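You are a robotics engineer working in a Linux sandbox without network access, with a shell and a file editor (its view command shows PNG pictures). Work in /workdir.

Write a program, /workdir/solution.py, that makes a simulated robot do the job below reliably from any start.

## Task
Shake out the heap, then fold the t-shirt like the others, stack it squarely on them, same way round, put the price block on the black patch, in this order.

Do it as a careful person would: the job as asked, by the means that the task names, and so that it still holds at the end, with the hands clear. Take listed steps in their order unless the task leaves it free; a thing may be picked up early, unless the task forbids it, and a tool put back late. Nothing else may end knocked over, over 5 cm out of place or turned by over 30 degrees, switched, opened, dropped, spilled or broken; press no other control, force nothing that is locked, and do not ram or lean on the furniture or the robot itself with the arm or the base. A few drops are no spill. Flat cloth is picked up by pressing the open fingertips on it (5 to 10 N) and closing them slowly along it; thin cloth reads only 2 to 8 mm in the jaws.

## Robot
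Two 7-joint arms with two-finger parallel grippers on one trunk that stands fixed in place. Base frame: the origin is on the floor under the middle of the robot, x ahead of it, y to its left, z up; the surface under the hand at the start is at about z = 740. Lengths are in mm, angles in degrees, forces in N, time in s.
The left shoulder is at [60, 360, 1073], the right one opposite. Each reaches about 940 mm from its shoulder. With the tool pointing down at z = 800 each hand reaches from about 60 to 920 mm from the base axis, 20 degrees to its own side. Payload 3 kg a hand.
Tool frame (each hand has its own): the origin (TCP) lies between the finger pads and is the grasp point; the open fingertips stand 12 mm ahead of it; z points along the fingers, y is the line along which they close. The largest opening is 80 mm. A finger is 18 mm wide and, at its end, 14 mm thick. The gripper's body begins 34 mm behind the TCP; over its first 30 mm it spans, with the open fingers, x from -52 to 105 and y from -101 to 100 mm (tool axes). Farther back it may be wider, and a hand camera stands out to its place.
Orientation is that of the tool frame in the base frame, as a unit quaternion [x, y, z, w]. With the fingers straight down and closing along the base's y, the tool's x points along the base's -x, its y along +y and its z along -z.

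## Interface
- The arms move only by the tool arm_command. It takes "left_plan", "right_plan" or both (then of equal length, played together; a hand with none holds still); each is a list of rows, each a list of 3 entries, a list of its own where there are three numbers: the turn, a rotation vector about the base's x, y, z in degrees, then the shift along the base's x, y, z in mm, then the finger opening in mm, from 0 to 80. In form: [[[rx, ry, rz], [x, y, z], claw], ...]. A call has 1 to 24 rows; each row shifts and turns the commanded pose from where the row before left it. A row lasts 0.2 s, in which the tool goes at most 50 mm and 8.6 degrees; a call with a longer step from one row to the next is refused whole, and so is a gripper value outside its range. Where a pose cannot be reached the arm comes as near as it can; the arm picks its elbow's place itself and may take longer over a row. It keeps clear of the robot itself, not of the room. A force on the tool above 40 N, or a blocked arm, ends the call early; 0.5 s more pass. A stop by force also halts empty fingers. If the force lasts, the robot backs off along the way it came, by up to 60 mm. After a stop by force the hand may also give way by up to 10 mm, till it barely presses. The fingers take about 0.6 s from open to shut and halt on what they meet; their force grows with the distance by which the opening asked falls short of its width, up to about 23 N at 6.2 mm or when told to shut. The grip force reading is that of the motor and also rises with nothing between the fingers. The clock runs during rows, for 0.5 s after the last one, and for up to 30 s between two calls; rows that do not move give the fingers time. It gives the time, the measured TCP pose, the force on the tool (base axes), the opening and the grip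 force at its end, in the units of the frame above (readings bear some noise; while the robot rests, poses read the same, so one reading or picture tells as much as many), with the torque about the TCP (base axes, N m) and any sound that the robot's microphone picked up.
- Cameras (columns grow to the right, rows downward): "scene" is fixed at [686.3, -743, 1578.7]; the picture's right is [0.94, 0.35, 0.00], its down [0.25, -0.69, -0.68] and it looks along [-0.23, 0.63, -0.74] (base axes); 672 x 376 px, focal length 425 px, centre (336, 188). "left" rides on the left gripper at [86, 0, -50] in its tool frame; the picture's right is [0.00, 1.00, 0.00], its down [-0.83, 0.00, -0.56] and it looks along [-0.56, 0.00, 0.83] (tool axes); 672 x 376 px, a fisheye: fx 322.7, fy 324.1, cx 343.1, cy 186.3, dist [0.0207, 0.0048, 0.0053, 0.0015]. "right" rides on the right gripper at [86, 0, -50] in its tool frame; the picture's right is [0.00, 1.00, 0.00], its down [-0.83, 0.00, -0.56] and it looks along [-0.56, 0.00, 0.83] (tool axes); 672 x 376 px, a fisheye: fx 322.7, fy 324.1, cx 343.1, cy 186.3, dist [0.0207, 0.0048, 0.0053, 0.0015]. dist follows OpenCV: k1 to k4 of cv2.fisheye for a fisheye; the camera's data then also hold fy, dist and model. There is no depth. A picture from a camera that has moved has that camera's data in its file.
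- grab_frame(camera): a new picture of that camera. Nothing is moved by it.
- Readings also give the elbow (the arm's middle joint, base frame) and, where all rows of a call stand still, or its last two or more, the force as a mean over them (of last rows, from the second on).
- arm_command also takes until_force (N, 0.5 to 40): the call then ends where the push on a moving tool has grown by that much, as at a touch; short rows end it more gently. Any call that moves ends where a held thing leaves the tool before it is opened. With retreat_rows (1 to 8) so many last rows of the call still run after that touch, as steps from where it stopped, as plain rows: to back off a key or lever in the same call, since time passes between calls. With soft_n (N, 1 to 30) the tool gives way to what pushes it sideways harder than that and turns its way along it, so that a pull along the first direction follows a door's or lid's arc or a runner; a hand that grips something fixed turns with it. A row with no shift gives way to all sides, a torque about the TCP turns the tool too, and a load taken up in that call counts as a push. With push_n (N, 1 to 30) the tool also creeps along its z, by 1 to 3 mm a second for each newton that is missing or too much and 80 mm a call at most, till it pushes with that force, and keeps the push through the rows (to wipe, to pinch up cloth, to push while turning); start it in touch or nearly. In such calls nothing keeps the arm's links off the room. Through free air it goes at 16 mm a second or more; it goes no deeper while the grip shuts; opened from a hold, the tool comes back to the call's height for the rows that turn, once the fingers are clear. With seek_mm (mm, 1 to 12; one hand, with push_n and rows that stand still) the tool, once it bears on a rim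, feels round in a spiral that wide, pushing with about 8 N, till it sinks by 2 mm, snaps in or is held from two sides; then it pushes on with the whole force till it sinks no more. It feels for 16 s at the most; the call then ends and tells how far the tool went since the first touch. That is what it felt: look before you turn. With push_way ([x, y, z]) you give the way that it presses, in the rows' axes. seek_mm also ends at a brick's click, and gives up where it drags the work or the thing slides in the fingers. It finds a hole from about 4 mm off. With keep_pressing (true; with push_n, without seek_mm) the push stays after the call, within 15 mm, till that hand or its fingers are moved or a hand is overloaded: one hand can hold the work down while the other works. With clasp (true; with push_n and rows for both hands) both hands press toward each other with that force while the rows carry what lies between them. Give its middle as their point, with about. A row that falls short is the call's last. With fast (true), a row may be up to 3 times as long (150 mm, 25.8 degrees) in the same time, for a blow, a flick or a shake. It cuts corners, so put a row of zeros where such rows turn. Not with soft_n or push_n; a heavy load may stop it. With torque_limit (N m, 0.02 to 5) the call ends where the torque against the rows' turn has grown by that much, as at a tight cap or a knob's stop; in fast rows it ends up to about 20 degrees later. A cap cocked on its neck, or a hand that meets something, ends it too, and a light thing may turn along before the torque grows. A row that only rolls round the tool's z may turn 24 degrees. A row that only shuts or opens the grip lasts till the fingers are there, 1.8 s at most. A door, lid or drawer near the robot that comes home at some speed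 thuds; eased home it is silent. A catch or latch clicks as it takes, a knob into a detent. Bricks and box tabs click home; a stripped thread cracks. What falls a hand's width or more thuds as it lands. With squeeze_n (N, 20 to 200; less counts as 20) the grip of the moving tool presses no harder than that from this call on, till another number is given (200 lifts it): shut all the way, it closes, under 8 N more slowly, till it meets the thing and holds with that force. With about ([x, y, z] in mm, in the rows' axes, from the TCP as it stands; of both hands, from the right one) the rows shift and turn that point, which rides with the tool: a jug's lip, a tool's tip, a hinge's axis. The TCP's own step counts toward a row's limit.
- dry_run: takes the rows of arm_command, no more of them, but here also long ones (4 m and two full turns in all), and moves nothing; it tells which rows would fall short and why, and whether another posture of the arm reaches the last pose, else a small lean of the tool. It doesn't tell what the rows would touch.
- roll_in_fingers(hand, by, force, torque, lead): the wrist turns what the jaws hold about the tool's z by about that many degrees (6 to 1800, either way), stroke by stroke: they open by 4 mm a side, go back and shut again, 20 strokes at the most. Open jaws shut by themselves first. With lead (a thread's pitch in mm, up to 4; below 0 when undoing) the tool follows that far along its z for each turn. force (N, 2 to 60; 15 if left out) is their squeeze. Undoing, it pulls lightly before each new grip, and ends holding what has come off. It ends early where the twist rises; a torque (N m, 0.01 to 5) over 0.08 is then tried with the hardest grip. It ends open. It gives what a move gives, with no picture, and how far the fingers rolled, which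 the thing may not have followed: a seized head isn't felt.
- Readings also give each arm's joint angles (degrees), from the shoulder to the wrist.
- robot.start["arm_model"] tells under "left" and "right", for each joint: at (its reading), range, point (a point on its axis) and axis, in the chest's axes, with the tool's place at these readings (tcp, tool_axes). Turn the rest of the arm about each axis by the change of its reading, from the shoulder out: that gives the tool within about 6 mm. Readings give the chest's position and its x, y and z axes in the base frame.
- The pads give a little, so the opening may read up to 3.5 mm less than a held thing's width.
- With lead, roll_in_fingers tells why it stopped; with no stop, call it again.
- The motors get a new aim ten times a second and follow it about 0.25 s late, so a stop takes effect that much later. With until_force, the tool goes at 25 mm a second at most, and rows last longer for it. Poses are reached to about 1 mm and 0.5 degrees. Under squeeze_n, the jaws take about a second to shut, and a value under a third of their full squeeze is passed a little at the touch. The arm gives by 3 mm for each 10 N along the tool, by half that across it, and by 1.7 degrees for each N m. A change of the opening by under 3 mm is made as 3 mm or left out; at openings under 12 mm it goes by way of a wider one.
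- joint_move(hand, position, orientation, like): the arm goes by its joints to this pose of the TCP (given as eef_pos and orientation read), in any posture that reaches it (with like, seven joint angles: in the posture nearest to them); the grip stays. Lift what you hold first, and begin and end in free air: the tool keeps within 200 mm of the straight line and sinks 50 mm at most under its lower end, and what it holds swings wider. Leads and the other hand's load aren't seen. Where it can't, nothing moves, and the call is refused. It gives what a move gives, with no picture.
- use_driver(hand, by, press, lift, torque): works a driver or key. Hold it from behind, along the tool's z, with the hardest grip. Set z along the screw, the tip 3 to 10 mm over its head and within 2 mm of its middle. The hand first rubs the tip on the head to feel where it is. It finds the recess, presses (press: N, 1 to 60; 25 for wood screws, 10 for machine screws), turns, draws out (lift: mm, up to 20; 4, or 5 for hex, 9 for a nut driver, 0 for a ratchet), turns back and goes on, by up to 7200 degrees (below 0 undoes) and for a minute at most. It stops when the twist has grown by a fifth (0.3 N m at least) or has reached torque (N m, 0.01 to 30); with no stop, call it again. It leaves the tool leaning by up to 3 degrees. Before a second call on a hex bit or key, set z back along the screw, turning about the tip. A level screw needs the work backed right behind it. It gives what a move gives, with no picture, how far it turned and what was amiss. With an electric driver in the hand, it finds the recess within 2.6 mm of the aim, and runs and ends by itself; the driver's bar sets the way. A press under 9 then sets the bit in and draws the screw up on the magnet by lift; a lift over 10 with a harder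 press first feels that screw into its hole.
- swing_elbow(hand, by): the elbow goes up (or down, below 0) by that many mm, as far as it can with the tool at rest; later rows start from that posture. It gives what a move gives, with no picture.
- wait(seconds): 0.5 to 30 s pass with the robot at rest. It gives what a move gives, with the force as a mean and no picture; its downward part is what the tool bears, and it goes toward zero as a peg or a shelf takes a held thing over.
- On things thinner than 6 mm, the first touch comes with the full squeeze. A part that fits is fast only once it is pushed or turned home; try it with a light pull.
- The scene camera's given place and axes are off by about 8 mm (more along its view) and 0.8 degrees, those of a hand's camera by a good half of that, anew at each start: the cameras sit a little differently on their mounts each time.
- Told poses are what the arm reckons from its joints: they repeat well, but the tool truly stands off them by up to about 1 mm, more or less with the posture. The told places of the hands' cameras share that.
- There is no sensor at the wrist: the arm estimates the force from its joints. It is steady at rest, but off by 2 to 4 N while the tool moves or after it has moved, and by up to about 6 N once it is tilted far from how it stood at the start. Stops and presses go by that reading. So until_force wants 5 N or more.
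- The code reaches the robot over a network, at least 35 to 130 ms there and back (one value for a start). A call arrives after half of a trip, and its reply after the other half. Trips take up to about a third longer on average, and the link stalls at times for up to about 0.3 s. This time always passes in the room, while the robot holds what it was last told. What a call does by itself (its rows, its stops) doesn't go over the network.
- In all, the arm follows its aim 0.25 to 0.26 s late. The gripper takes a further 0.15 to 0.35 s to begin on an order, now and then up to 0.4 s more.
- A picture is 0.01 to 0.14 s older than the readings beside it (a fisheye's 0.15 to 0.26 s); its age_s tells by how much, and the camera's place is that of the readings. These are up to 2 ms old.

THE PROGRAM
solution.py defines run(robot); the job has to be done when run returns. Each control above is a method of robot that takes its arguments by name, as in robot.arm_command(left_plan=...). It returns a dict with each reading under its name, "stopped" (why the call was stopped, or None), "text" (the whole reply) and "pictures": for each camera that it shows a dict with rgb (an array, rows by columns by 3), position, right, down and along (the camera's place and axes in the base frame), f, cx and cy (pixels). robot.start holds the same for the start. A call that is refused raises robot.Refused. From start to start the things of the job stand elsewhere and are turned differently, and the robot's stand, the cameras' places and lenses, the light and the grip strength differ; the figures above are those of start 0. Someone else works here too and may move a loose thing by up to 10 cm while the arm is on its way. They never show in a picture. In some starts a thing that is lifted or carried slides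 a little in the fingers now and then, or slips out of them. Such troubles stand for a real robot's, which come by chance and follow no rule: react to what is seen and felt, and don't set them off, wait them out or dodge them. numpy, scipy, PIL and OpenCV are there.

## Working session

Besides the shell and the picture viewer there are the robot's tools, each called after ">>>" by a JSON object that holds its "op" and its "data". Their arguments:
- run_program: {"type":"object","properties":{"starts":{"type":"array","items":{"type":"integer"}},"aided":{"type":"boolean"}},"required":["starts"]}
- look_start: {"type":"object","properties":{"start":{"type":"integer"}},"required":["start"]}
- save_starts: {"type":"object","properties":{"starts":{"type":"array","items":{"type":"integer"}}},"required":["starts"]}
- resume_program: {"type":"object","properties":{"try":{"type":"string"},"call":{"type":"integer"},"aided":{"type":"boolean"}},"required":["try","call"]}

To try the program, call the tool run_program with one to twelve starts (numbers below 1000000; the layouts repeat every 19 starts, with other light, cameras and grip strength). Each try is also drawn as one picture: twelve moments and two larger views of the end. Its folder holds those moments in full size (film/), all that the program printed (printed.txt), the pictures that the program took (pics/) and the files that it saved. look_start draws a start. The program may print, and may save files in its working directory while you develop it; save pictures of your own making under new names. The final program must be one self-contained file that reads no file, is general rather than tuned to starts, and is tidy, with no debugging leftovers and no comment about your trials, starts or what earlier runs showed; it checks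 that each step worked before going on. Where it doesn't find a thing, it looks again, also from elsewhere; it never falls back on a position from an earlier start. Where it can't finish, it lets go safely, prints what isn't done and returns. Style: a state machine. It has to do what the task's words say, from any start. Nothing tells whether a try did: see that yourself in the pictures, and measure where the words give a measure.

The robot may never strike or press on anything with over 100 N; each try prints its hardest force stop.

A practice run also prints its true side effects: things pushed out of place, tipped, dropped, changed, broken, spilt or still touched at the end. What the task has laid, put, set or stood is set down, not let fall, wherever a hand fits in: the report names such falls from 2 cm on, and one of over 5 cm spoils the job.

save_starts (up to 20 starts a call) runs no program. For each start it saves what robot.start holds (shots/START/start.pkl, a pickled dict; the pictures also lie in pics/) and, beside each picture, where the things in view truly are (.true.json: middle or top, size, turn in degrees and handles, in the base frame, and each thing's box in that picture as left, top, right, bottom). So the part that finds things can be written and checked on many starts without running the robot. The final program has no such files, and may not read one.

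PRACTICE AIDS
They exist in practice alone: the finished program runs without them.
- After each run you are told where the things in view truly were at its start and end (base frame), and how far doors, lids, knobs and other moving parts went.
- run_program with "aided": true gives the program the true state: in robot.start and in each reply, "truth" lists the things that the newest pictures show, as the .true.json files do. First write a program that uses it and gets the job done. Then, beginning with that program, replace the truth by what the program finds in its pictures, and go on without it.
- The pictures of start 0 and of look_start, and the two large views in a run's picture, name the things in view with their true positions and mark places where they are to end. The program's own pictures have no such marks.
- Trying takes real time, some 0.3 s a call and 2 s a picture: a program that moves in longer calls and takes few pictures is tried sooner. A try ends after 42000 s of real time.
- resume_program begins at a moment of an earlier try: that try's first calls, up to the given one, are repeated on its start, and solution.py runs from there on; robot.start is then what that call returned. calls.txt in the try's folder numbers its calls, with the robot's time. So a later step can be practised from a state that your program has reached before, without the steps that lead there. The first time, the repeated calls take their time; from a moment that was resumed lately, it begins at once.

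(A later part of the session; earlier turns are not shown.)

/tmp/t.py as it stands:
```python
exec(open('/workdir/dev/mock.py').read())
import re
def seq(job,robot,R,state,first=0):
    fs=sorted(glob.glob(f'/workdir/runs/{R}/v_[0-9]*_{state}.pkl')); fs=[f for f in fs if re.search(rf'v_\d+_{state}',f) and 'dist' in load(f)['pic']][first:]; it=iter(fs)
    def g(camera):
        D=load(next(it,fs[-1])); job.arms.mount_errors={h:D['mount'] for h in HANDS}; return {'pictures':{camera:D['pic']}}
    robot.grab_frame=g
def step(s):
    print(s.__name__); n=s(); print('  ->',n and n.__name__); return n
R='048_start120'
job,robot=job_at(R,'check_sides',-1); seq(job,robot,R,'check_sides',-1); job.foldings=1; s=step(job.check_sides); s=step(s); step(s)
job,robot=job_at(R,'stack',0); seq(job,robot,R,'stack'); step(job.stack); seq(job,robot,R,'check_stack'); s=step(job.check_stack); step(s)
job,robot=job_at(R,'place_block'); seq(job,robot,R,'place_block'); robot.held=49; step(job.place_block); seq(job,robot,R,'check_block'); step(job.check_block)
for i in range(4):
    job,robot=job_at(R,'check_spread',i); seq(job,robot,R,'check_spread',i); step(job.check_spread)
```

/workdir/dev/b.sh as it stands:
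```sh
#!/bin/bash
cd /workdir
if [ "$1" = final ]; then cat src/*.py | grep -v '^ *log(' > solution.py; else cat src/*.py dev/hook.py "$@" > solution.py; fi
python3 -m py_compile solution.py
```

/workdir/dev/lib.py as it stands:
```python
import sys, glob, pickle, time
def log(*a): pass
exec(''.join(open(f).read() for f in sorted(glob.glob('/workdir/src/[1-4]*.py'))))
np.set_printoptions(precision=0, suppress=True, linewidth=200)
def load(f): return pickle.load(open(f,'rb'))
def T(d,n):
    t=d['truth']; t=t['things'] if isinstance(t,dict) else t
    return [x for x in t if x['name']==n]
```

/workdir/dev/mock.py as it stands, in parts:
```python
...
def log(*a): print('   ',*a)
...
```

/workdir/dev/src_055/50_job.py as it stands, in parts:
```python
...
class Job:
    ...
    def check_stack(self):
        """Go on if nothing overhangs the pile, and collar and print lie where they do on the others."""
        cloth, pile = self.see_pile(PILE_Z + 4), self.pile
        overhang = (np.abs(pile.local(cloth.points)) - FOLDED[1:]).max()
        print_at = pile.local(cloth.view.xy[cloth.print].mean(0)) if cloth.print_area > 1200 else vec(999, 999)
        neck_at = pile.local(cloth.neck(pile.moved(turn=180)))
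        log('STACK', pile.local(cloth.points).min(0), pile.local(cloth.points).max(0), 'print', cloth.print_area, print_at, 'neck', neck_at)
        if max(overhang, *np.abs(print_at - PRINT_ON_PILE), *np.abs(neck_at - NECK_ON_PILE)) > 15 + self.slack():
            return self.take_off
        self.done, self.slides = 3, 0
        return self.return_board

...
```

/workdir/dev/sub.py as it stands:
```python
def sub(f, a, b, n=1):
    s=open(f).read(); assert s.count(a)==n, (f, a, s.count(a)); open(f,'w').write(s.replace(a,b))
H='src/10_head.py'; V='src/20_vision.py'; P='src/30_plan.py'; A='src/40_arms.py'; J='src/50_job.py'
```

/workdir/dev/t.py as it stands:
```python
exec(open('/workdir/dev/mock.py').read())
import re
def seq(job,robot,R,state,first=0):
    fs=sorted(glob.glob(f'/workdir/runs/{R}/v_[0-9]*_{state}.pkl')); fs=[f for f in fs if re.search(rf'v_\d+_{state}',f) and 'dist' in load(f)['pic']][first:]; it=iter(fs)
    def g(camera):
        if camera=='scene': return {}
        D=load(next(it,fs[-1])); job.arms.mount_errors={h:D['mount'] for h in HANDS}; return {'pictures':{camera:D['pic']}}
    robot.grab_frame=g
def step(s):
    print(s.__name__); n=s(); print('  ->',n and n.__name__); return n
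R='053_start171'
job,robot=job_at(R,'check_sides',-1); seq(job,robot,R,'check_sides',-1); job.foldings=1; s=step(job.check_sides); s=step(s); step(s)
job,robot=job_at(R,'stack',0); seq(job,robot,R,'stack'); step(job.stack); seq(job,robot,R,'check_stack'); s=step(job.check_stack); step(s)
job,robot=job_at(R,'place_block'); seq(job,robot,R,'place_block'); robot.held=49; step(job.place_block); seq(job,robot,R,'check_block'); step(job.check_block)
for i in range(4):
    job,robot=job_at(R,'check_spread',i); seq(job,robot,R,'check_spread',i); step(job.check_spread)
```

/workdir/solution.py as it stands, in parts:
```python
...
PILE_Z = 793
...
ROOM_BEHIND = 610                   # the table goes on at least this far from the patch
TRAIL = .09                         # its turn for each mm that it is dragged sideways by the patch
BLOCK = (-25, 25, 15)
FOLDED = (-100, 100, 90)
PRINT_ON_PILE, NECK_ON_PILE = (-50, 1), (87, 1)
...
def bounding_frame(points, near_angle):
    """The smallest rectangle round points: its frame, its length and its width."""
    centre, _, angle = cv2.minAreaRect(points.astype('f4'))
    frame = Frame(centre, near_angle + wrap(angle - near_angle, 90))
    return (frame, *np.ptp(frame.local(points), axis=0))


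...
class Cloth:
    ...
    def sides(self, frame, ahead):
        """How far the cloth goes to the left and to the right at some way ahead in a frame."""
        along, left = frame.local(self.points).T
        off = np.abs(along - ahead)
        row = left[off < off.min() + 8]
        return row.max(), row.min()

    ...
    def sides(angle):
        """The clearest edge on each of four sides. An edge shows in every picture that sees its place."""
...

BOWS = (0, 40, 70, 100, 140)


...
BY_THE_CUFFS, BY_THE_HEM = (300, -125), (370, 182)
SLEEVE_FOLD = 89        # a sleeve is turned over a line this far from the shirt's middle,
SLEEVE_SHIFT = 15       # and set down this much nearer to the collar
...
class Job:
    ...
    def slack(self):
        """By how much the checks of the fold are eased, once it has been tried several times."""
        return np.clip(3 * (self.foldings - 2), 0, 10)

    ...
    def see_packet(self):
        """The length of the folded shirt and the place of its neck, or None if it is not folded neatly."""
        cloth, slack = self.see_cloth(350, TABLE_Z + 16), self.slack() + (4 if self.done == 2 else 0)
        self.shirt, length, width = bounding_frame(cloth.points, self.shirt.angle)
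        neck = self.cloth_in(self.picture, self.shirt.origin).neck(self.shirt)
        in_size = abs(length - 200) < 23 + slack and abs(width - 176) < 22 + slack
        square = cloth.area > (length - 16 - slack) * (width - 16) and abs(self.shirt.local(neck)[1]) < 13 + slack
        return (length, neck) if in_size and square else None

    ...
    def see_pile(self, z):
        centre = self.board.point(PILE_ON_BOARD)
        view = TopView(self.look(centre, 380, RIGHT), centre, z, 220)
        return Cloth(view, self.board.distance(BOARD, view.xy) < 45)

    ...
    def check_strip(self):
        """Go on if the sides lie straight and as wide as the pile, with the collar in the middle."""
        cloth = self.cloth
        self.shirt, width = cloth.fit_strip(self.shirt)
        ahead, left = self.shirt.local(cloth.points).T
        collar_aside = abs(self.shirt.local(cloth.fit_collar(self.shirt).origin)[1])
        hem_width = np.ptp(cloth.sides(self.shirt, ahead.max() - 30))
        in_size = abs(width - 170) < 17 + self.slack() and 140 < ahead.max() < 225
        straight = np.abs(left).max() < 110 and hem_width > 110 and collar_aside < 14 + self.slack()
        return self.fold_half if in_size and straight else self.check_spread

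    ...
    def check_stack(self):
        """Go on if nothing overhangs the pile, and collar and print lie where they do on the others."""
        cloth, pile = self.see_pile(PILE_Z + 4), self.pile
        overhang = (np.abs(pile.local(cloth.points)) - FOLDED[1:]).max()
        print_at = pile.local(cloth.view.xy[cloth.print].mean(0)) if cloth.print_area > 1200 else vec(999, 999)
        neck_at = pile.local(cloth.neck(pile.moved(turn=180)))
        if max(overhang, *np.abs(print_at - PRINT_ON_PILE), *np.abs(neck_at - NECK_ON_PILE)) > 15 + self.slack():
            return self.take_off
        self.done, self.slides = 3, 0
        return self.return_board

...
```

```bash
cd /workdir && python3 - <<'E'
exec(open('dev/sub.py').read())
sub(J,'SLEEVE_FOLD = 89 ','SLEEVE_FOLD = 91 ')
sub(J,'abs(width - 170) < 17 + self.slack()','abs(width - 173) < 17 + self.slack()')
sub(J,'abs(width - 176) < 22 + slack','abs(width - 178) < 22 + slack')
sub(J,'''        """Go on if nothing overhangs the pile, and collar and print lie where they do on the others."""
        cloth, pile = self.see_pile(PILE_Z + 4), self.pile
''','''        """Go on if the shirt is neat and flush with the pile, with collar and print where the others have them."""
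        cloth, pile = self.see_pile(PILE_Z + 4), self.pile
        own, _, width = bounding_frame(cloth.points, pile.angle)
        sticking_out = width / 2 - np.median(np.abs([cloth.sides(own, ahead) for ahead in range(-70, 71, 10)]), axis=0).min()
''')
sub(J,'''        if max(overhang, *np.abs(print_at - PRINT_ON_PILE), *np.abs(neck_at - NECK_ON_PILE)) > 15 + self.slack():
            return self.take_off
''','''        excess = max(width - 2 * FOLDED[2] - 20, sticking_out - 12, overhang - 15,
                     np.abs(neck_at - NECK_ON_PILE).max() - 15, np.abs(print_at - PRINT_ON_PILE).max() - 20)
        if excess > self.slack():
            return self.take_off
        if excess > 0:
            print(f'Folded {self.foldings} times, the shirt is left {excess:.0f} mm less neat than aimed for')
''')
sub(J,"log('STACK', pile","log('STACK', round(width), round(sticking_out), pile")
sub(H,"# its turn for each mm","# the board's turn for each mm")
sub(P,"BOWS = (0, 40, 70, 100, 140)\n","BOWS = (0, 40, 70, 100, 140)    # how far ahead the board may go to pass the other things\n")
E
dev/b.sh /tmp/stop.py dev/full.py; python3 dev/t.py | grep -v '^      go' | sed -n 9,26p; dev/b.sh final; sed -n '/^def find_table/,/^def grid_of/p' solution.py | tail -32; sed -n '/def route/,/def toward_stand/p' solution.py; sed -n '/def check_stack/,/def take_off/p' solution.py; awk 'length>140' solution.py; wc -l solution.py
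python3 - <<'E'
import ast,re
s=open('/workdir/solution.py').read(); t=ast.parse(s)
names={n.name for n in ast.walk(t) if isinstance(n,(ast.FunctionDef,ast.ClassDef))}|{n.id for n in ast.walk(t) if isinstance(n,ast.Name) and isinstance(n.ctx,ast.Store)}|{n.attr for n in ast.walk(t) if isinstance(n,ast.Attribute) and isinstance(n.ctx,ast.Store)}
print('used once:',[n for n in names if len(re.findall(r'\b'+n+r'\b',s))<2])
for f in ast.walk(t):
    if isinstance(f,ast.FunctionDef):
        st={n.id for n in ast.walk(f) if isinstance(n,ast.Name) and isinstance(n.ctx,ast.Store)}; ld={n.id for n in ast.walk(f) if isinstance(n,ast.Name) and isinstance(n.ctx,ast.Load)}
        if st-ld-{'_'}: print('unused in',f.name,st-ld-{'_'})
E
grep -n '#' solution.py | grep -v -- '--------' | cut -c1-170 | sed 's/^\([0-9]*\):.*#/\1 #/'
```

```text
stack
    PILE [ 612. -284.] 2.0
    PACKET [506.  37.] -2 188 173 fill 0.92 neck [-82.  -3.]
    {}
    SKEW [77.1, -83.3]
    {}
    {}
  -> check_stack
check_stack
    STACK 185 5 [-94. -95.] [106.  90.] print 4160 [-50.  -0.] neck [93.  2.]
  -> return_board
return_board
    HOME [ 34. 132.] 0.0
    SLIDE [ 446. -279.] 0 -> [ 446. -411.] 0 push
  -> return_board
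place_block
  -> check_block
check_block

    def sides(angle):
        """The clearest edge on each of four sides. An edge shows in every picture that sees its place."""
        found = []
        for frame in (Frame(centre, angle), Frame(centre, angle + 90)):
            where, normal = cv2.split(views[0].pixels(frame.points(grid)).astype('f4')), frame.ahead
            steps = []
            for slope, valid in zip(slopes, seen):
                slope = cv2.remap(slope, *where, cv2.INTER_LINEAR)
                step = norm(cv2.blur(slope[..., :2] * normal[0] + slope[..., 2:] * normal[1], (5, 1)))
                steps.append(np.where(cv2.remap(valid, *where, cv2.INTER_NEAREST) > 0, ndi.maximum_filter1d(step, 7, axis=0), np.inf))
            strength = ndi.gaussian_filter1d((np.nan_to_num(np.min(steps, 0), posinf=0) - .015).clip(0, .05).mean(1), 1.5)
            for side in (1, -1):
                known = (side * frame.local(inside)[:, 0]).max()
                beyond = np.where(side * offsets > known, strength, 0)
                offset = side * offsets[np.argmax(beyond)] if beyond.max() > .027 else known + 30
                found.append((beyond.max(), side * normal, offset + side * centre @ normal))
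        return found

    def clearness(angle):
        return sum(sorted(side[0] for side in sides(angle))[-2:])
    angle = max(np.arange(0, 90, 3.), key=clearness)
    angle = max(angle + np.arange(-2, 3), key=clearness)
    return [(normal, offset) for _, normal, offset in sides(angle)]


# ---------------------------------------------------------------- planning

BOWS = (0, 40, 70, 100, 140)    # how far ahead the board may go to pass the other things


def grid_of_frames(xs, ys, angles):
    def route(self, start, goal, packet):
        """The board's next stop on its way to a goal, bowed ahead to pass the other things, and the way's merit."""
        if abs(self.home.left @ (goal.origin - start.origin)) < 45:
            return goal, 15
        pushed, routes = pushable(start) and pushable(goal), []
        onward = way((start.angle + goal.angle) / 2) @ (goal.point(BOARD_MIDDLE) - start.point(BOARD_MIDDLE))
        for out in (*BOWS, max(onward, 20)) if pushed else BOWS:
            for back in [out - onward] if pushed else BOWS:     # a board that is pushed goes square to its side
                first, last = (Frame(frame.origin + bow * self.home.ahead, frame.angle) for frame, bow in ((start, out), (goal, back)))
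                poses, travel = between(first, last), last.point(BOARD_MIDDLE) - first.point(BOARD_MIDDLE)
                merit = min(self.sliding_margin(poses, packet).min(), 15) - .03 * (out + back) - 6 * bool(out) + .6 * min(back, 0)
                routes.append((first if out else poses[4 if norm(travel) > 250 and not pushed else -1], merit))
        return max(routes, key=lambda route: route[1])

    def toward_stand(self, start, packet):
    def check_stack(self):
        """Go on if the shirt is neat and flush with the pile, with collar and print where the others have them."""
        cloth, pile = self.see_pile(PILE_Z + 4), self.pile
        own, _, width = bounding_frame(cloth.points, pile.angle)
        sticking_out = width / 2 - np.median(np.abs([cloth.sides(own, ahead) for ahead in range(-70, 71, 10)]), axis=0).min()
        overhang = (np.abs(pile.local(cloth.points)) - FOLDED[1:]).max()
        print_at = pile.local(cloth.view.xy[cloth.print].mean(0)) if cloth.print_area > 1200 else vec(999, 999)
        neck_at = pile.local(cloth.neck(pile.moved(turn=180)))
        excess = max(width - 2 * FOLDED[2] - 20, sticking_out - 12, overhang - 15,
                     np.abs(neck_at - NECK_ON_PILE).max() - 15, np.abs(print_at - PRINT_ON_PILE).max() - 20)
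        if excess > self.slack():
            return self.take_off
        if excess > 0:
            print(f'Folded {self.foldings} times, the shirt is left {excess:.0f} mm less neat than aimed for')
        self.done, self.slides = 3, 0
        return self.return_board

    def take_off(self):
1483 solution.py
used once: ['__getitem__']
29 # a wrist stays below this, or this far from the wall
31 # Rectangles are (back, front, half width) in the frame of their thing.
33 # in the frame of the patch
37 # the table goes on at least this far from the patch
38 # the board's turn for each mm that it is dragged sideways by the patch
45 # The spread shirt, from its middle: (toward the hem, to the side).
163 # free of the open fingers
492 # how far ahead the board may go to pass the other things
603 # a board that is pushed goes square to its side
620 # The fingers point down and close across yaw; their tips lean by the level vector lean (degrees).
621 # What is left out stays as it is.
624 # hands that work side by side lean away from each other
750 # a dry run takes the other arm to stand still
782 # for any one state
783 # The path of a fold, as (share of the way, share of the height).
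785 # How far the shirt hangs from two corners, and how far ahead of its middle these are laid.
787 # a sleeve is turned over a line this far from the shirt's middle,
788 # and set down this much nearer to the collar
789 # where a corner of the hem is set down
790 # the fingers hold the folded shirt this far inside its fold,
791 # and its shoulders hang this far below them
792 # tilting the fingers from one to the other rolls the block toward the robot
800 # the table, the board's home and the block
801 # where the board stands now
802 # where the shirt is spread
803 # the last look
804 # the shirt as last seen
805 # its middle, heading away from the collar
806 # for each hand, the corner that it takes next
807 # how far the shirt hangs from these corners
808 # the side of the shirt that is turned in next
809 # corners that were reached for and not lifted
811 # the pile as it looked without the shirt
815 # how many of the STEPS are done
839 # ValueError: an outline that can't be measured
1017 # the pile is on the right
1018 # it hangs toward the hand that gathers more cloth
1022 # lets it stop swinging
1064 # turns it as wanted
1111 # beside the board, the fingertips stay above it
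1127 # round the corner of the stack
```

```bash
cd /workdir && dev/b.sh final && md5sum solution.py && grep -c 'log(' solution.py && cp -r src dev/src_056
```

```text
53c990492cce448783622652542cfa83  solution.py
1
```

>>> {"op": "run_program", "data": {"starts": [228,229,230,231,232,233,234,235,236,237,238,239], "aided": false}}

```text
start 228: the program ran to its end; ended at 950 s after 683 calls; force stops 0; side effects: none; picture: runs/056_start228/film.png
truly, at the start (base frame, mm): green t-shirt middle [748.0, 158.0, 775.0], its own corners (two of the hem, then the upper outer ends) [[649.0, 172.0, 742.0], [728.0, 127.0, 741.0], [791.0, 67.0, 741.0], [750.0, 262.0, 741.0]], the middle of its top edge [853.0, 161.0, 748.0], 23% lying open; price block middle [343.0, -235.0, 755.0], turned -92.0 degrees; black patch top [413.0, -411.0, 754.0], turned -90.0 degrees; folded green t-shirt middle [578.0, -416.0, 782.0], turned -89.0 degrees; folded green t-shirt middle [584.0, -411.0, 762.0], turned -92.0 degrees; pine display board middle [533.0, -412.0, 747.0], turned -90.0 degrees
truly, at the end (base frame, mm): green t-shirt middle [576.0, -410.0, 806.0], its own corners (two of the hem, then the upper outer ends) [[660.0, -341.0, 798.0], [645.0, -451.0, 806.0], [603.0, -385.0, 798.0], [605.0, -431.0, 814.0]], the middle of its top edge [677.0, -410.0, 794.0], 30% lying open; price block middle [417.0, -409.0, 769.0], turned -91.0 degrees; black patch top [420.0, -408.0, 754.0], turned -90.0 degrees; folded green t-shirt middle [582.0, -413.0, 782.0], turned -89.0 degrees; folded green t-shirt middle [588.0, -407.0, 762.0], turned -91.0 degrees; pine display board middle [540.0, -408.0, 747.0], turned -90.0 degrees
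Done

start 229: the program ran to its end; ended at 334 s after 277 calls; force stops 0; side effects: none; picture: runs/056_start229/film.png
truly, at the start (base frame, mm): green t-shirt middle [677.0, 442.0, 775.0], its own corners (two of the hem, then the upper outer ends) [[641.0, 349.0, 742.0], [703.0, 416.0, 741.0], [776.0, 464.0, 741.0], [577.0, 467.0, 741.0]], the middle of its top edge [698.0, 545.0, 748.0], 23% lying open; price block middle [630.0, -193.0, 755.0], turned -63.0 degrees; black patch top [780.0, -320.0, 754.0], turned -46.0 degrees; folded green t-shirt middle [901.0, -207.0, 782.0], turned -44.0 degrees; pine display board middle [866.0, -236.0, 747.0], turned -46.0 degrees
truly, at the end (base frame, mm): green t-shirt middle [895.0, -199.0, 806.0], its own corners (two of the hem, then the upper outer ends) [[932.0, -116.0, 798.0], [991.0, -174.0, 799.0], [955.0, -197.0, 811.0], [868.0, -154.0, 805.0]], the middle of its top edge [955.0, -125.0, 794.0], 27% lying open; price block middle [783.0, -312.0, 769.0], turned -43.0 degrees; black patch top [785.0, -313.0, 754.0], turned -43.0 degrees; pine display board middle [868.0, -226.0, 747.0], turned -43.0 degrees; folded green t-shirt middle [903.0, -196.0, 782.0], turned -42.0 degrees; folded green t-shirt middle [903.0, -188.0, 762.0], turned -45.0 degrees
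Done

start 230: the program ran to its end; ended at 379 s after 267 calls; force stops 0; side effects: none; picture: runs/056_start230/film.png
truly, at the start (base frame, mm): green t-shirt middle [664.0, 80.0, 775.0], its own corners (two of the hem, then the upper outer ends) [[580.0, 27.0, 742.0], [669.0, 44.0, 741.0], [756.0, 38.0, 741.0], [599.0, 161.0, 741.0]], the middle of its top edge [743.0, 150.0, 748.0], 23% lying open; price block middle [315.0, -329.0, 755.0], turned -98.0 degrees; black patch top [337.0, -526.0, 754.0], turned -98.0 degrees; folded green t-shirt middle [499.0, -553.0, 782.0], turned -97.0 degrees; folded green t-shirt middle [504.0, -549.0, 762.0], turned -99.0 degrees; pine display board middle [455.0, -543.0, 747.0], turned -98.0 degrees
truly, at the end (base frame, mm): green t-shirt middle [498.0, -553.0, 806.0], its own corners (two of the hem, then the upper outer ends) [[584.0, -519.0, 798.0], [569.0, -607.0, 804.0], [534.0, -603.0, 806.0], [525.0, -556.0, 807.0]], the middle of its top edge [598.0, -560.0, 794.0], 29% lying open; price block middle [342.0, -526.0, 769.0], turned -99.0 degrees; black patch top [344.0, -527.0, 754.0], turned -98.0 degrees; folded green t-shirt middle [507.0, -553.0, 782.0], turned -96.0 degrees; folded green t-shirt middle [512.0, -549.0, 762.0], turned -99.0 degrees; pine display board middle [463.0, -543.0, 747.0], turned -98.0 degrees
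Done

start 231: the program ran to its end; ended at 332 s after 270 calls; force stops 0; side effects: none; picture: runs/056_start231/film.png
truly, at the start (base frame, mm): green t-shirt middle [660.0, 389.0, 775.0], its own corners (two of the hem, then the upper outer ends) [[617.0, 299.0, 742.0], [683.0, 362.0, 741.0], [760.0, 403.0, 741.0], [562.0, 423.0, 741.0]], the middle of its top edge [689.0, 490.0, 748.0], 23% lying open; price block middle [616.0, -195.0, 755.0], turned -60.0 degrees; black patch top [835.0, -304.0, 754.0], turned -35.0 degrees
truly, at the end (base frame, mm): green t-shirt middle [933.0, -163.0, 806.0], its own corners (two of the hem, then the upper outer ends) [[939.0, -64.0, 801.0], [1019.0, -126.0, 797.0], [950.0, -143.0, 803.0], [920.0, -153.0, 818.0]], the middle of its top edge [990.0, -80.0, 793.0], 30% lying open; price block middle [830.0, -298.0, 769.0], turned -35.0 degrees; black patch top [836.0, -295.0, 754.0], turned -34.0 degrees; pine display board middle [904.0, -196.0, 747.0], turned -34.0 degrees; folded green t-shirt middle [932.0, -161.0, 782.0], turned -33.0 degrees; folded green t-shirt middle [929.0, -151.0, 762.0], turned -36.0 degrees
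Done

start 232: the program ran to its end; ended at 403 s after 310 calls; force stops 0; side effects: none; picture: runs/056_start232/film.png
truly, at the start (base frame, mm): green t-shirt middle [679.0, 406.0, 775.0], its own corners (two of the hem, then the upper outer ends) [[628.0, 319.0, 742.0], [700.0, 376.0, 741.0], [780.0, 411.0, 741.0], [583.0, 447.0, 741.0]], the middle of its top edge [716.0, 504.0, 748.0], 22% lying open; price block middle [648.0, -203.0, 755.0], turned -49.0 degrees; black patch top [805.0, -335.0, 754.0], turned -39.0 degrees; folded green t-shirt middle [913.0, -210.0, 782.0], turned -38.0 degrees; pine display board middle [881.0, -242.0, 747.0], turned -39.0 degrees; folded green t-shirt middle [910.0, -200.0, 762.0], turned -41.0 degrees
truly, at the end (base frame, mm): green t-shirt middle [912.0, -203.0, 805.0], its own corners (two of the hem, then the upper outer ends) [[913.0, -115.0, 798.0], [1007.0, -182.0, 805.0], [981.0, -207.0, 809.0], [965.0, -193.0, 817.0]], the middle of its top edge [974.0, -115.0, 793.0], 30% lying open; price block middle [806.0, -326.0, 769.0], turned -37.0 degrees; black patch top [812.0, -325.0, 754.0], turned -36.0 degrees; pine display board middle [882.0, -227.0, 747.0], turned -36.0 degrees; folded green t-shirt middle [912.0, -194.0, 782.0], turned -35.0 degrees; folded green t-shirt middle [908.0, -184.0, 762.0], turned -37.0 degrees
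Done

start 233: the program ran to its end; ended at 366 s after 296 calls; force stops 0; side effects: none; picture: runs/056_start233/film.png
truly, at the start (base frame, mm): green t-shirt middle [683.0, 422.0, 775.0], its own corners (two of the hem, then the upper outer ends) [[608.0, 356.0, 742.0], [693.0, 387.0, 741.0], [781.0, 395.0, 741.0], [605.0, 491.0, 741.0]], the middle of its top edge [749.0, 503.0, 748.0], 22% lying open; price block middle [653.0, -217.0, 755.0], turned -40.0 degrees; black patch top [831.0, -316.0, 754.0], turned -41.0 degrees
truly, at the end (base frame, mm): green t-shirt middle [936.0, -180.0, 805.0], its own corners (two of the hem, then the upper outer ends) [[954.0, -93.0, 800.0], [1020.0, -161.0, 800.0], [996.0, -178.0, 806.0], [937.0, -145.0, 800.0]], the middle of its top edge [1000.0, -102.0, 794.0], 30% lying open; price block middle [829.0, -305.0, 769.0], turned -39.0 degrees; black patch top [832.0, -304.0, 754.0], turned -38.0 degrees; pine display board middle [905.0, -209.0, 747.0], turned -38.0 degrees; folded green t-shirt middle [935.0, -175.0, 782.0], turned -36.0 degrees; folded green t-shirt middle [932.0, -165.0, 762.0], turned -39.0 degrees
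Done

start 234: the program ran to its end; ended at 1221 s after 882 calls; force stops 0; side effects: none; picture: runs/056_start234/film.png
truly, at the start (base frame, mm): green t-shirt middle [795.0, 184.0, 775.0], its own corners (two of the hem, then the upper outer ends) [[695.0, 177.0, 742.0], [782.0, 150.0, 741.0], [856.0, 103.0, 741.0], [776.0, 286.0, 741.0]], the middle of its top edge [897.0, 208.0, 748.0], 22% lying open; price block middle [303.0, -232.0, 755.0], turned -89.0 degrees; black patch top [342.0, -414.0, 754.0], turned -96.0 degrees; folded green t-shirt middle [505.0, -435.0, 782.0], turned -95.0 degrees; folded green t-shirt middle [511.0, -431.0, 762.0], turned -97.0 degrees; pine display board middle [461.0, -427.0, 747.0], turned -96.0 degrees
truly, at the end (base frame, mm): green t-shirt middle [505.0, -439.0, 805.0], its own corners (two of the hem, then the upper outer ends) [[596.0, -398.0, 801.0], [564.0, -502.0, 801.0], [547.0, -440.0, 805.0], [530.0, -449.0, 813.0]], the middle of its top edge [610.0, -448.0, 794.0], 32% lying open; price block middle [347.0, -417.0, 769.0], turned -97.0 degrees; black patch top [349.0, -416.0, 754.0], turned -95.0 degrees; folded green t-shirt middle [512.0, -436.0, 782.0], turned -94.0 degrees; folded green t-shirt middle [518.0, -431.0, 762.0], turned -97.0 degrees; pine display board middle [469.0, -428.0, 747.0], turned -95.0 degrees
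Folded 3 times, the shirt is left 1 mm less neat than aimed for
place_block: stopped in row 8 (right hand): the held thing left the tool; the commanded pose is now the measured one
right_block: the price block is not in the fingers
Done

start 235: the program ran to its end; ended at 410 s after 337 calls; force stops 0; side effects: none; picture: runs/056_start235/film.png
truly, at the start (base frame, mm): green t-shirt middle [718.0, 173.0, 775.0], its own corners (two of the hem, then the upper outer ends) [[619.0, 163.0, 742.0], [707.0, 139.0, 741.0], [782.0, 95.0, 741.0], [695.0, 274.0, 741.0]], the middle of its top edge [819.0, 202.0, 748.0], 23% lying open; price block middle [366.0, -252.0, 755.0], turned -103.0 degrees; black patch top [405.0, -427.0, 754.0], turned -96.0 degrees; folded green t-shirt middle [568.0, -448.0, 782.0], turned -95.0 degrees; folded green t-shirt middle [574.0, -444.0, 762.0], turned -97.0 degrees; pine display board middle [524.0, -440.0, 747.0], turned -96.0 degrees
truly, at the end (base frame, mm): green t-shirt middle [567.0, -446.0, 805.0], its own corners (two of the hem, then the upper outer ends) [[658.0, -412.0, 803.0], [648.0, -500.0, 802.0], [569.0, -477.0, 806.0], [561.0, -455.0, 809.0]], the middle of its top edge [665.0, -447.0, 797.0], 29% lying open; price block middle [407.0, -426.0, 769.0], turned -97.0 degrees; black patch top [412.0, -427.0, 754.0], turned -96.0 degrees; folded green t-shirt middle [576.0, -447.0, 782.0], turned -94.0 degrees; folded green t-shirt middle [581.0, -442.0, 762.0], turned -97.0 degrees; pine display board middle [532.0, -439.0, 747.0], turned -96.0 degrees
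place_block: stopped in row 6 (right hand): the held thing left the tool; the commanded pose is now the measured one
place_block: stopped in row 21 (right hand): the held thing left the tool; the commanded pose is now the measured one
right_block: stopped in row 4 (right hand): the held thing left the tool; the commanded pose is now the measured one
Done

start 236: the program ran to its end; ended at 330 s after 269 calls; force stops 0; side effects: none; picture: runs/056_start236/film.png
truly, at the start (base frame, mm): green t-shirt middle [678.0, 419.0, 775.0], its own corners (two of the hem, then the upper outer ends) [[634.0, 330.0, 742.0], [701.0, 391.0, 741.0], [779.0, 432.0, 741.0], [580.0, 454.0, 741.0]], the middle of its top edge [708.0, 520.0, 748.0], 23% lying open; price block middle [631.0, -215.0, 755.0], turned -20.0 degrees; black patch top [800.0, -281.0, 754.0], turned -54.0 degrees; pine display board middle [897.0, -211.0, 747.0], turned -54.0 degrees; folded green t-shirt middle [936.0, -188.0, 782.0], turned -53.0 degrees; folded green t-shirt middle [937.0, -182.0, 762.0], turned -56.0 degrees
truly, at the end (base frame, mm): green t-shirt middle [928.0, -190.0, 805.0], its own corners (two of the hem, then the upper outer ends) [[972.0, -113.0, 798.0], [1014.0, -179.0, 798.0], [968.0, -210.0, 814.0], [968.0, -191.0, 817.0]], the middle of its top edge [1006.0, -122.0, 794.0], 28% lying open; price block middle [798.0, -279.0, 769.0], turned -53.0 degrees; black patch top [801.0, -275.0, 754.0], turned -53.0 degrees; pine display board middle [897.0, -203.0, 747.0], turned -53.0 degrees; folded green t-shirt middle [935.0, -179.0, 782.0], turned -52.0 degrees; folded green t-shirt middle [936.0, -172.0, 762.0], turned -54.0 degrees
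Done

start 237: the program ran to its end; ended at 784 s after 572 calls; force stops 0; side effects: none; picture: runs/056_start237/film.png
truly, at the start (base frame, mm): green t-shirt middle [602.0, 368.0, 775.0], its own corners (two of the hem, then the upper outer ends) [[552.0, 282.0, 742.0], [623.0, 339.0, 741.0], [703.0, 374.0, 741.0], [506.0, 409.0, 741.0]], the middle of its top edge [638.0, 467.0, 748.0], 23% lying open; price block middle [621.0, -187.0, 755.0], turned -49.0 degrees; black patch top [825.0, -307.0, 754.0], turned -43.0 degrees
truly, at the end (base frame, mm): green t-shirt middle [930.0, -188.0, 804.0], its own corners (two of the hem, then the upper outer ends) [[963.0, -101.0, 802.0], [1003.0, -163.0, 802.0], [994.0, -192.0, 804.0], [956.0, -177.0, 807.0]], the middle of its top edge [996.0, -111.0, 794.0], 30% lying open; price block middle [817.0, -296.0, 769.0], turned -45.0 degrees; black patch top [819.0, -295.0, 754.0], turned -44.0 degrees; pine display board middle [902.0, -208.0, 747.0], turned -44.0 degrees; folded green t-shirt middle [935.0, -178.0, 782.0], turned -42.0 degrees; folded green t-shirt middle [936.0, -170.0, 762.0], turned -45.0 degrees
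Done

start 238: the program ran to its end; ended at 539 s after 429 calls; force stops 0; side effects: none; picture: runs/056_start238/film.png
truly, at the start (base frame, mm): green t-shirt middle [646.0, 500.0, 775.0], its own corners (two of the hem, then the upper outer ends) [[610.0, 407.0, 742.0], [672.0, 474.0, 741.0], [745.0, 522.0, 741.0], [545.0, 526.0, 741.0]], the middle of its top edge [667.0, 603.0, 748.0], 22% lying open; price block middle [633.0, -149.0, 755.0], turned -56.0 degrees; black patch top [810.0, -255.0, 754.0], turned -41.0 degrees
truly, at the end (base frame, mm): green t-shirt middle [920.0, -133.0, 805.0], its own corners (two of the hem, then the upper outer ends) [[926.0, -43.0, 797.0], [986.0, -125.0, 801.0], [984.0, -107.0, 801.0], [963.0, -124.0, 814.0]], the middle of its top edge [985.0, -42.0, 789.0], 32% lying open; price block middle [810.0, -248.0, 769.0], turned -40.0 degrees; black patch top [813.0, -251.0, 754.0], turned -40.0 degrees; pine display board middle [890.0, -158.0, 747.0], turned -40.0 degrees; folded green t-shirt middle [922.0, -125.0, 782.0], turned -39.0 degrees; desk lamp middle [736.0, -722.0, 1088.0], turned -135.0 degrees; folded green t-shirt middle [920.0, -115.0, 762.0], turned -41.0 degrees
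place_block: the price block is not in the fingers
Done

start 239: the program ran to its end; ended at 318 s after 240 calls; force stops 0; side effects: none; picture: runs/056_start239/film.png
truly, at the start (base frame, mm): green t-shirt middle [747.0, 156.0, 775.0], its own corners (two of the hem, then the upper outer ends) [[647.0, 149.0, 742.0], [734.0, 122.0, 741.0], [808.0, 75.0, 741.0], [728.0, 258.0, 741.0]], the middle of its top edge [849.0, 179.0, 748.0], 22% lying open; price block middle [296.0, -247.0, 755.0], turned -76.0 degrees; black patch top [383.0, -473.0, 754.0], turned -84.0 degrees; folded green t-shirt middle [548.0, -461.0, 782.0], turned -83.0 degrees; folded green t-shirt middle [553.0, -452.0, 762.0], turned -86.0 degrees; pine display board middle [503.0, -461.0, 747.0], turned -84.0 degrees
truly, at the end (base frame, mm): green t-shirt middle [554.0, -462.0, 805.0], its own corners (two of the hem, then the upper outer ends) [[630.0, -406.0, 799.0], [640.0, -523.0, 800.0], [584.0, -438.0, 803.0], [567.0, -430.0, 813.0]], the middle of its top edge [658.0, -455.0, 790.0], 30% lying open; price block middle [385.0, -472.0, 769.0], turned -84.0 degrees; black patch top [389.0, -472.0, 754.0], turned -85.0 degrees; folded green t-shirt middle [553.0, -461.0, 782.0], turned -83.0 degrees; folded green t-shirt middle [559.0, -452.0, 762.0], turned -86.0 degrees; pine display board middle [508.0, -461.0, 747.0], turned -85.0 degrees
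Done
```

```bash
cd /workdir && md5sum solution.py && python3 dev/un.py 056
```

```text
53c990492cce448783622652542cfa83  solution.py
228 691_right.png pile 188 171 stack from [-101.  -94.] to [101.  98.] neck [87.  1.] print [-55.   2.] pile print [-52.  -4.]Traceback (most recent call last):
  File "/workdir/dev/un.py", line 14, in <module>
    i=max(i for i in range(8,len(fs)-1) if n[i+1]==n[i]+1 and 'left' in fs[i] and 'right' in fs[i+1])
ValueError: max() iterable argument is empty
```

```bash
cd /workdir && cat dev/un.py; ls -d */ | head -30; ls tries 2>/dev/null | tail -14
```

```text
"""measure the stack of unaided runs from their pictures: un.py RUN"""
exec(open('/workdir/dev/lib.py').read())
import json,os
from PIL import Image
def pic(f):
    d=json.load(open(f[:-4]+'.json')); d['rgb']=np.array(Image.open(f).convert('RGB')); d['position']=np.array(d['position']); return d
def top(d,P,z,half=150,step=.8):
    o=np.arange(half,-half,-step); g=np.dstack(np.meshgrid(o,o,indexing='ij')); xy=P.points(g)
    c,r=Picture(d).project(np.dstack([xy,np.full(xy.shape[:2],z)])); im=cv2.remap(d['rgb'],c,r,cv2.INTER_CUBIC)
    return (255*(im/255.)**.6).astype('u1')
tiles=[];raws=[]
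for run in sorted(glob.glob(f'/workdir/runs/{sys.argv[1]}_*')):
    fs=sorted((f for f in glob.glob(run+'/pics/*.png') if 'scene' not in f),key=lambda f:int(os.path.basename(f).split('_')[0])); n=[int(os.path.basename(f).split('_')[0]) for f in fs]
    i=max(i for i in range(8,len(fs)-1) if n[i+1]==n[i]+1 and 'left' in fs[i] and 'right' in fs[i+1])
    bare,st=pic(fs[i-3]),pic(fs[i+2]); pb,ps=Picture(bare),Picture(st)
    B=find_board(pb,bare['position'][:2]+(40,0))
    if B is None: B=find_board(Picture(pic(fs[i-4])),bare['position'][:2])
    v=TopView(pb,B.point(165),781,220,1); cb=Cloth(v,B.distance(BOARD,v.xy)<45); P,l,w=bounding_frame(cb.points,B.angle)
    v=TopView(ps,B.point(165),797,220,1); c=Cloth(v,B.distance(BOARD,v.xy)<45); q=P.local(c.points)
    vb=TopView(pb,B.point(165),793,220,1); cbp=Cloth(vb,B.distance(BOARD,vb.xy)<45); vs=TopView(ps,B.point(165),815,220,1); cs=Cloth(vs,B.distance(BOARD,vs.xy)<45)
    print(run[-3:],os.path.basename(fs[i+2]),'pile',round(l),round(w),'stack from',q.min(0),'to',q.max(0),'neck',P.local(c.neck(P.moved(turn=180))),'print',P.local(vs.xy[cs.print].mean(0)),'pile print',P.local(vb.xy[cbp.print].mean(0)))
    im=top(st,P,800); s=lambda a,b:(int((150-b)/.8),int((150-a)/.8))
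    cv2.rectangle(im,s(100,90),s(-100,-90),(255,255,0),1); cv2.rectangle(im,s(115,105),s(-115,-105),(255,0,0),1); cv2.putText(im,run[-3:],(4,16),0,.6,(255,255,255),2); tiles.append(im)
    r=(255*(pic(fs[-1])['rgb']/255.)**.7).astype('u1')[:300,100:580].copy(); cv2.putText(r,run[-3:],(4,16),0,.6,(255,255,0),2); raws.append(r)
for name,T,c in (('stacks',tiles,4),('ends',raws,3)):
    while len(T)%c: T.append(0*T[0])
    Image.fromarray(np.vstack([np.hstack(T[k:k+c]) for k in range(0,len(T),c)])).save(f'/tmp/{name}.png')
__pycache__/
dev/
pics/
runs/
shots/
src/
start0/
```

```bash
cd /workdir && for s in 228 229 230; do echo == $s; ls runs/056_start$s; ls runs/056_start$s/pics | sort -n | tail -22 | tr '\n' ' '; echo; cat runs/056_start$s/printed.txt; done; tail -90 runs/056_start229/calls.txt | cut -c1-110
```

```text
== 228
calls.txt
film
film.png
pics
printed.txt
solution.py
671_left.json 671_left.png 674_right.json 674_right.png 681_left.json 681_left.png 682_right.json 682_right.png 691_right.json 691_right.png 694_right.json 694_right.png 701_right.json 701_right.png 713_right.json 713_right.png 716_right.json 716_right.png 719_right.json 719_right.png 734_right.json 734_right.png 
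Done
== 229
calls.txt
film
film.png
pics
printed.txt
solution.py
230_left.json 230_left.png 232_right.json 232_right.png 242_right.json 242_right.png 245_right.json 245_right.png 252_right.json 252_right.png 264_right.json 264_right.png 276_right.json 276_right.png 287_right.json 287_right.png 290_right.json 290_right.png 293_right.json 293_right.png 309_right.json 309_right.png 
Done
== 230
calls.txt
film
film.png
pics
printed.txt
solution.py
234_right.json 234_right.png 238_right.json 238_right.png 244_left.json 244_left.png 245_right.json 245_right.png 255_right.json 255_right.png 258_right.json 258_right.png 269_right.json 269_right.png 281_right.json 281_right.png 284_right.json 284_right.png 287_right.json 287_right.png 303_right.json 303_right.png 
Done
188 240.7 s arm_command
189 240.7 s grab_frame
190 240.8 s dry_run
191 243.2 s arm_command
192 243.2 s grab_frame
193 243.4 s dry_run
194 247.6 s arm_command
195 247.6 s grab_frame
196 247.7 s dry_run
197 251.4 s arm_command
198 251.5 s dry_run
199 254.4 s arm_command
200 255.9 s wait
201 256.0 s grab_frame
202 256.1 s grab_frame
203 256.2 s dry_run
204 260.5 s arm_command
205 260.6 s dry_run
206 264.6 s arm_command
207 264.6 s dry_run
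208 267.7 s arm_command
209 267.8 s dry_run
210 272.0 s arm_command
211 272.1 s grab_frame
212 272.2 s dry_run
213 273.9 s arm_command
214 273.9 s grab_frame
215 274.1 s dry_run
216 279.4 s arm_command
217 279.4 s dry_run
218 281.4 s arm_command
219 281.4 s dry_run
220 283.1 s arm_command
221 283.2 s grab_frame
222 283.3 s dry_run
223 287.1 s arm_command
224 287.1 s dry_run
225 288.2 s arm_command
226 288.3 s dry_run
227 290.4 s arm_command
228 290.5 s dry_run
229 291.9 s arm_command
230 292.0 s dry_run
231 293.6 s arm_command
232 293.7 s grab_frame
233 293.8 s dry_run
234 297.5 s arm_command
235 297.6 s dry_run
236 298.7 s arm_command
237 298.7 s dry_run
238 301.3 s arm_command
239 301.3 s dry_run
240 302.8 s arm_command
241 302.9 s dry_run
242 304.8 s arm_command
243 304.8 s grab_frame
244 304.9 s dry_run
245 309.1 s arm_command
246 309.1 s dry_run
247 310.3 s arm_command
248 310.3 s dry_run
249 311.2 s arm_command
250 311.3 s dry_run
251 312.6 s arm_command
252 312.7 s dry_run
253 314.8 s arm_command
254 314.8 s grab_frame
255 314.9 s dry_run
256 316.5 s arm_command
257 316.5 s grab_frame
258 316.7 s dry_run
259 318.0 s arm_command
260 318.1 s grab_frame
261 318.1 s dry_run
262 319.1 s arm_command
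263 319.1 s dry_run
264 321.8 s arm_command
265 321.9 s dry_run
266 323.0 s arm_command
267 323.1 s dry_run
268 326.2 s arm_command
269 326.2 s dry_run
270 328.6 s arm_command
271 328.6 s dry_run
272 330.5 s arm_command
273 330.6 s dry_run
274 332.7 s arm_command
275 332.7 s grab_frame
276 332.9 s dry_run
277 334.3 s arm_command
```

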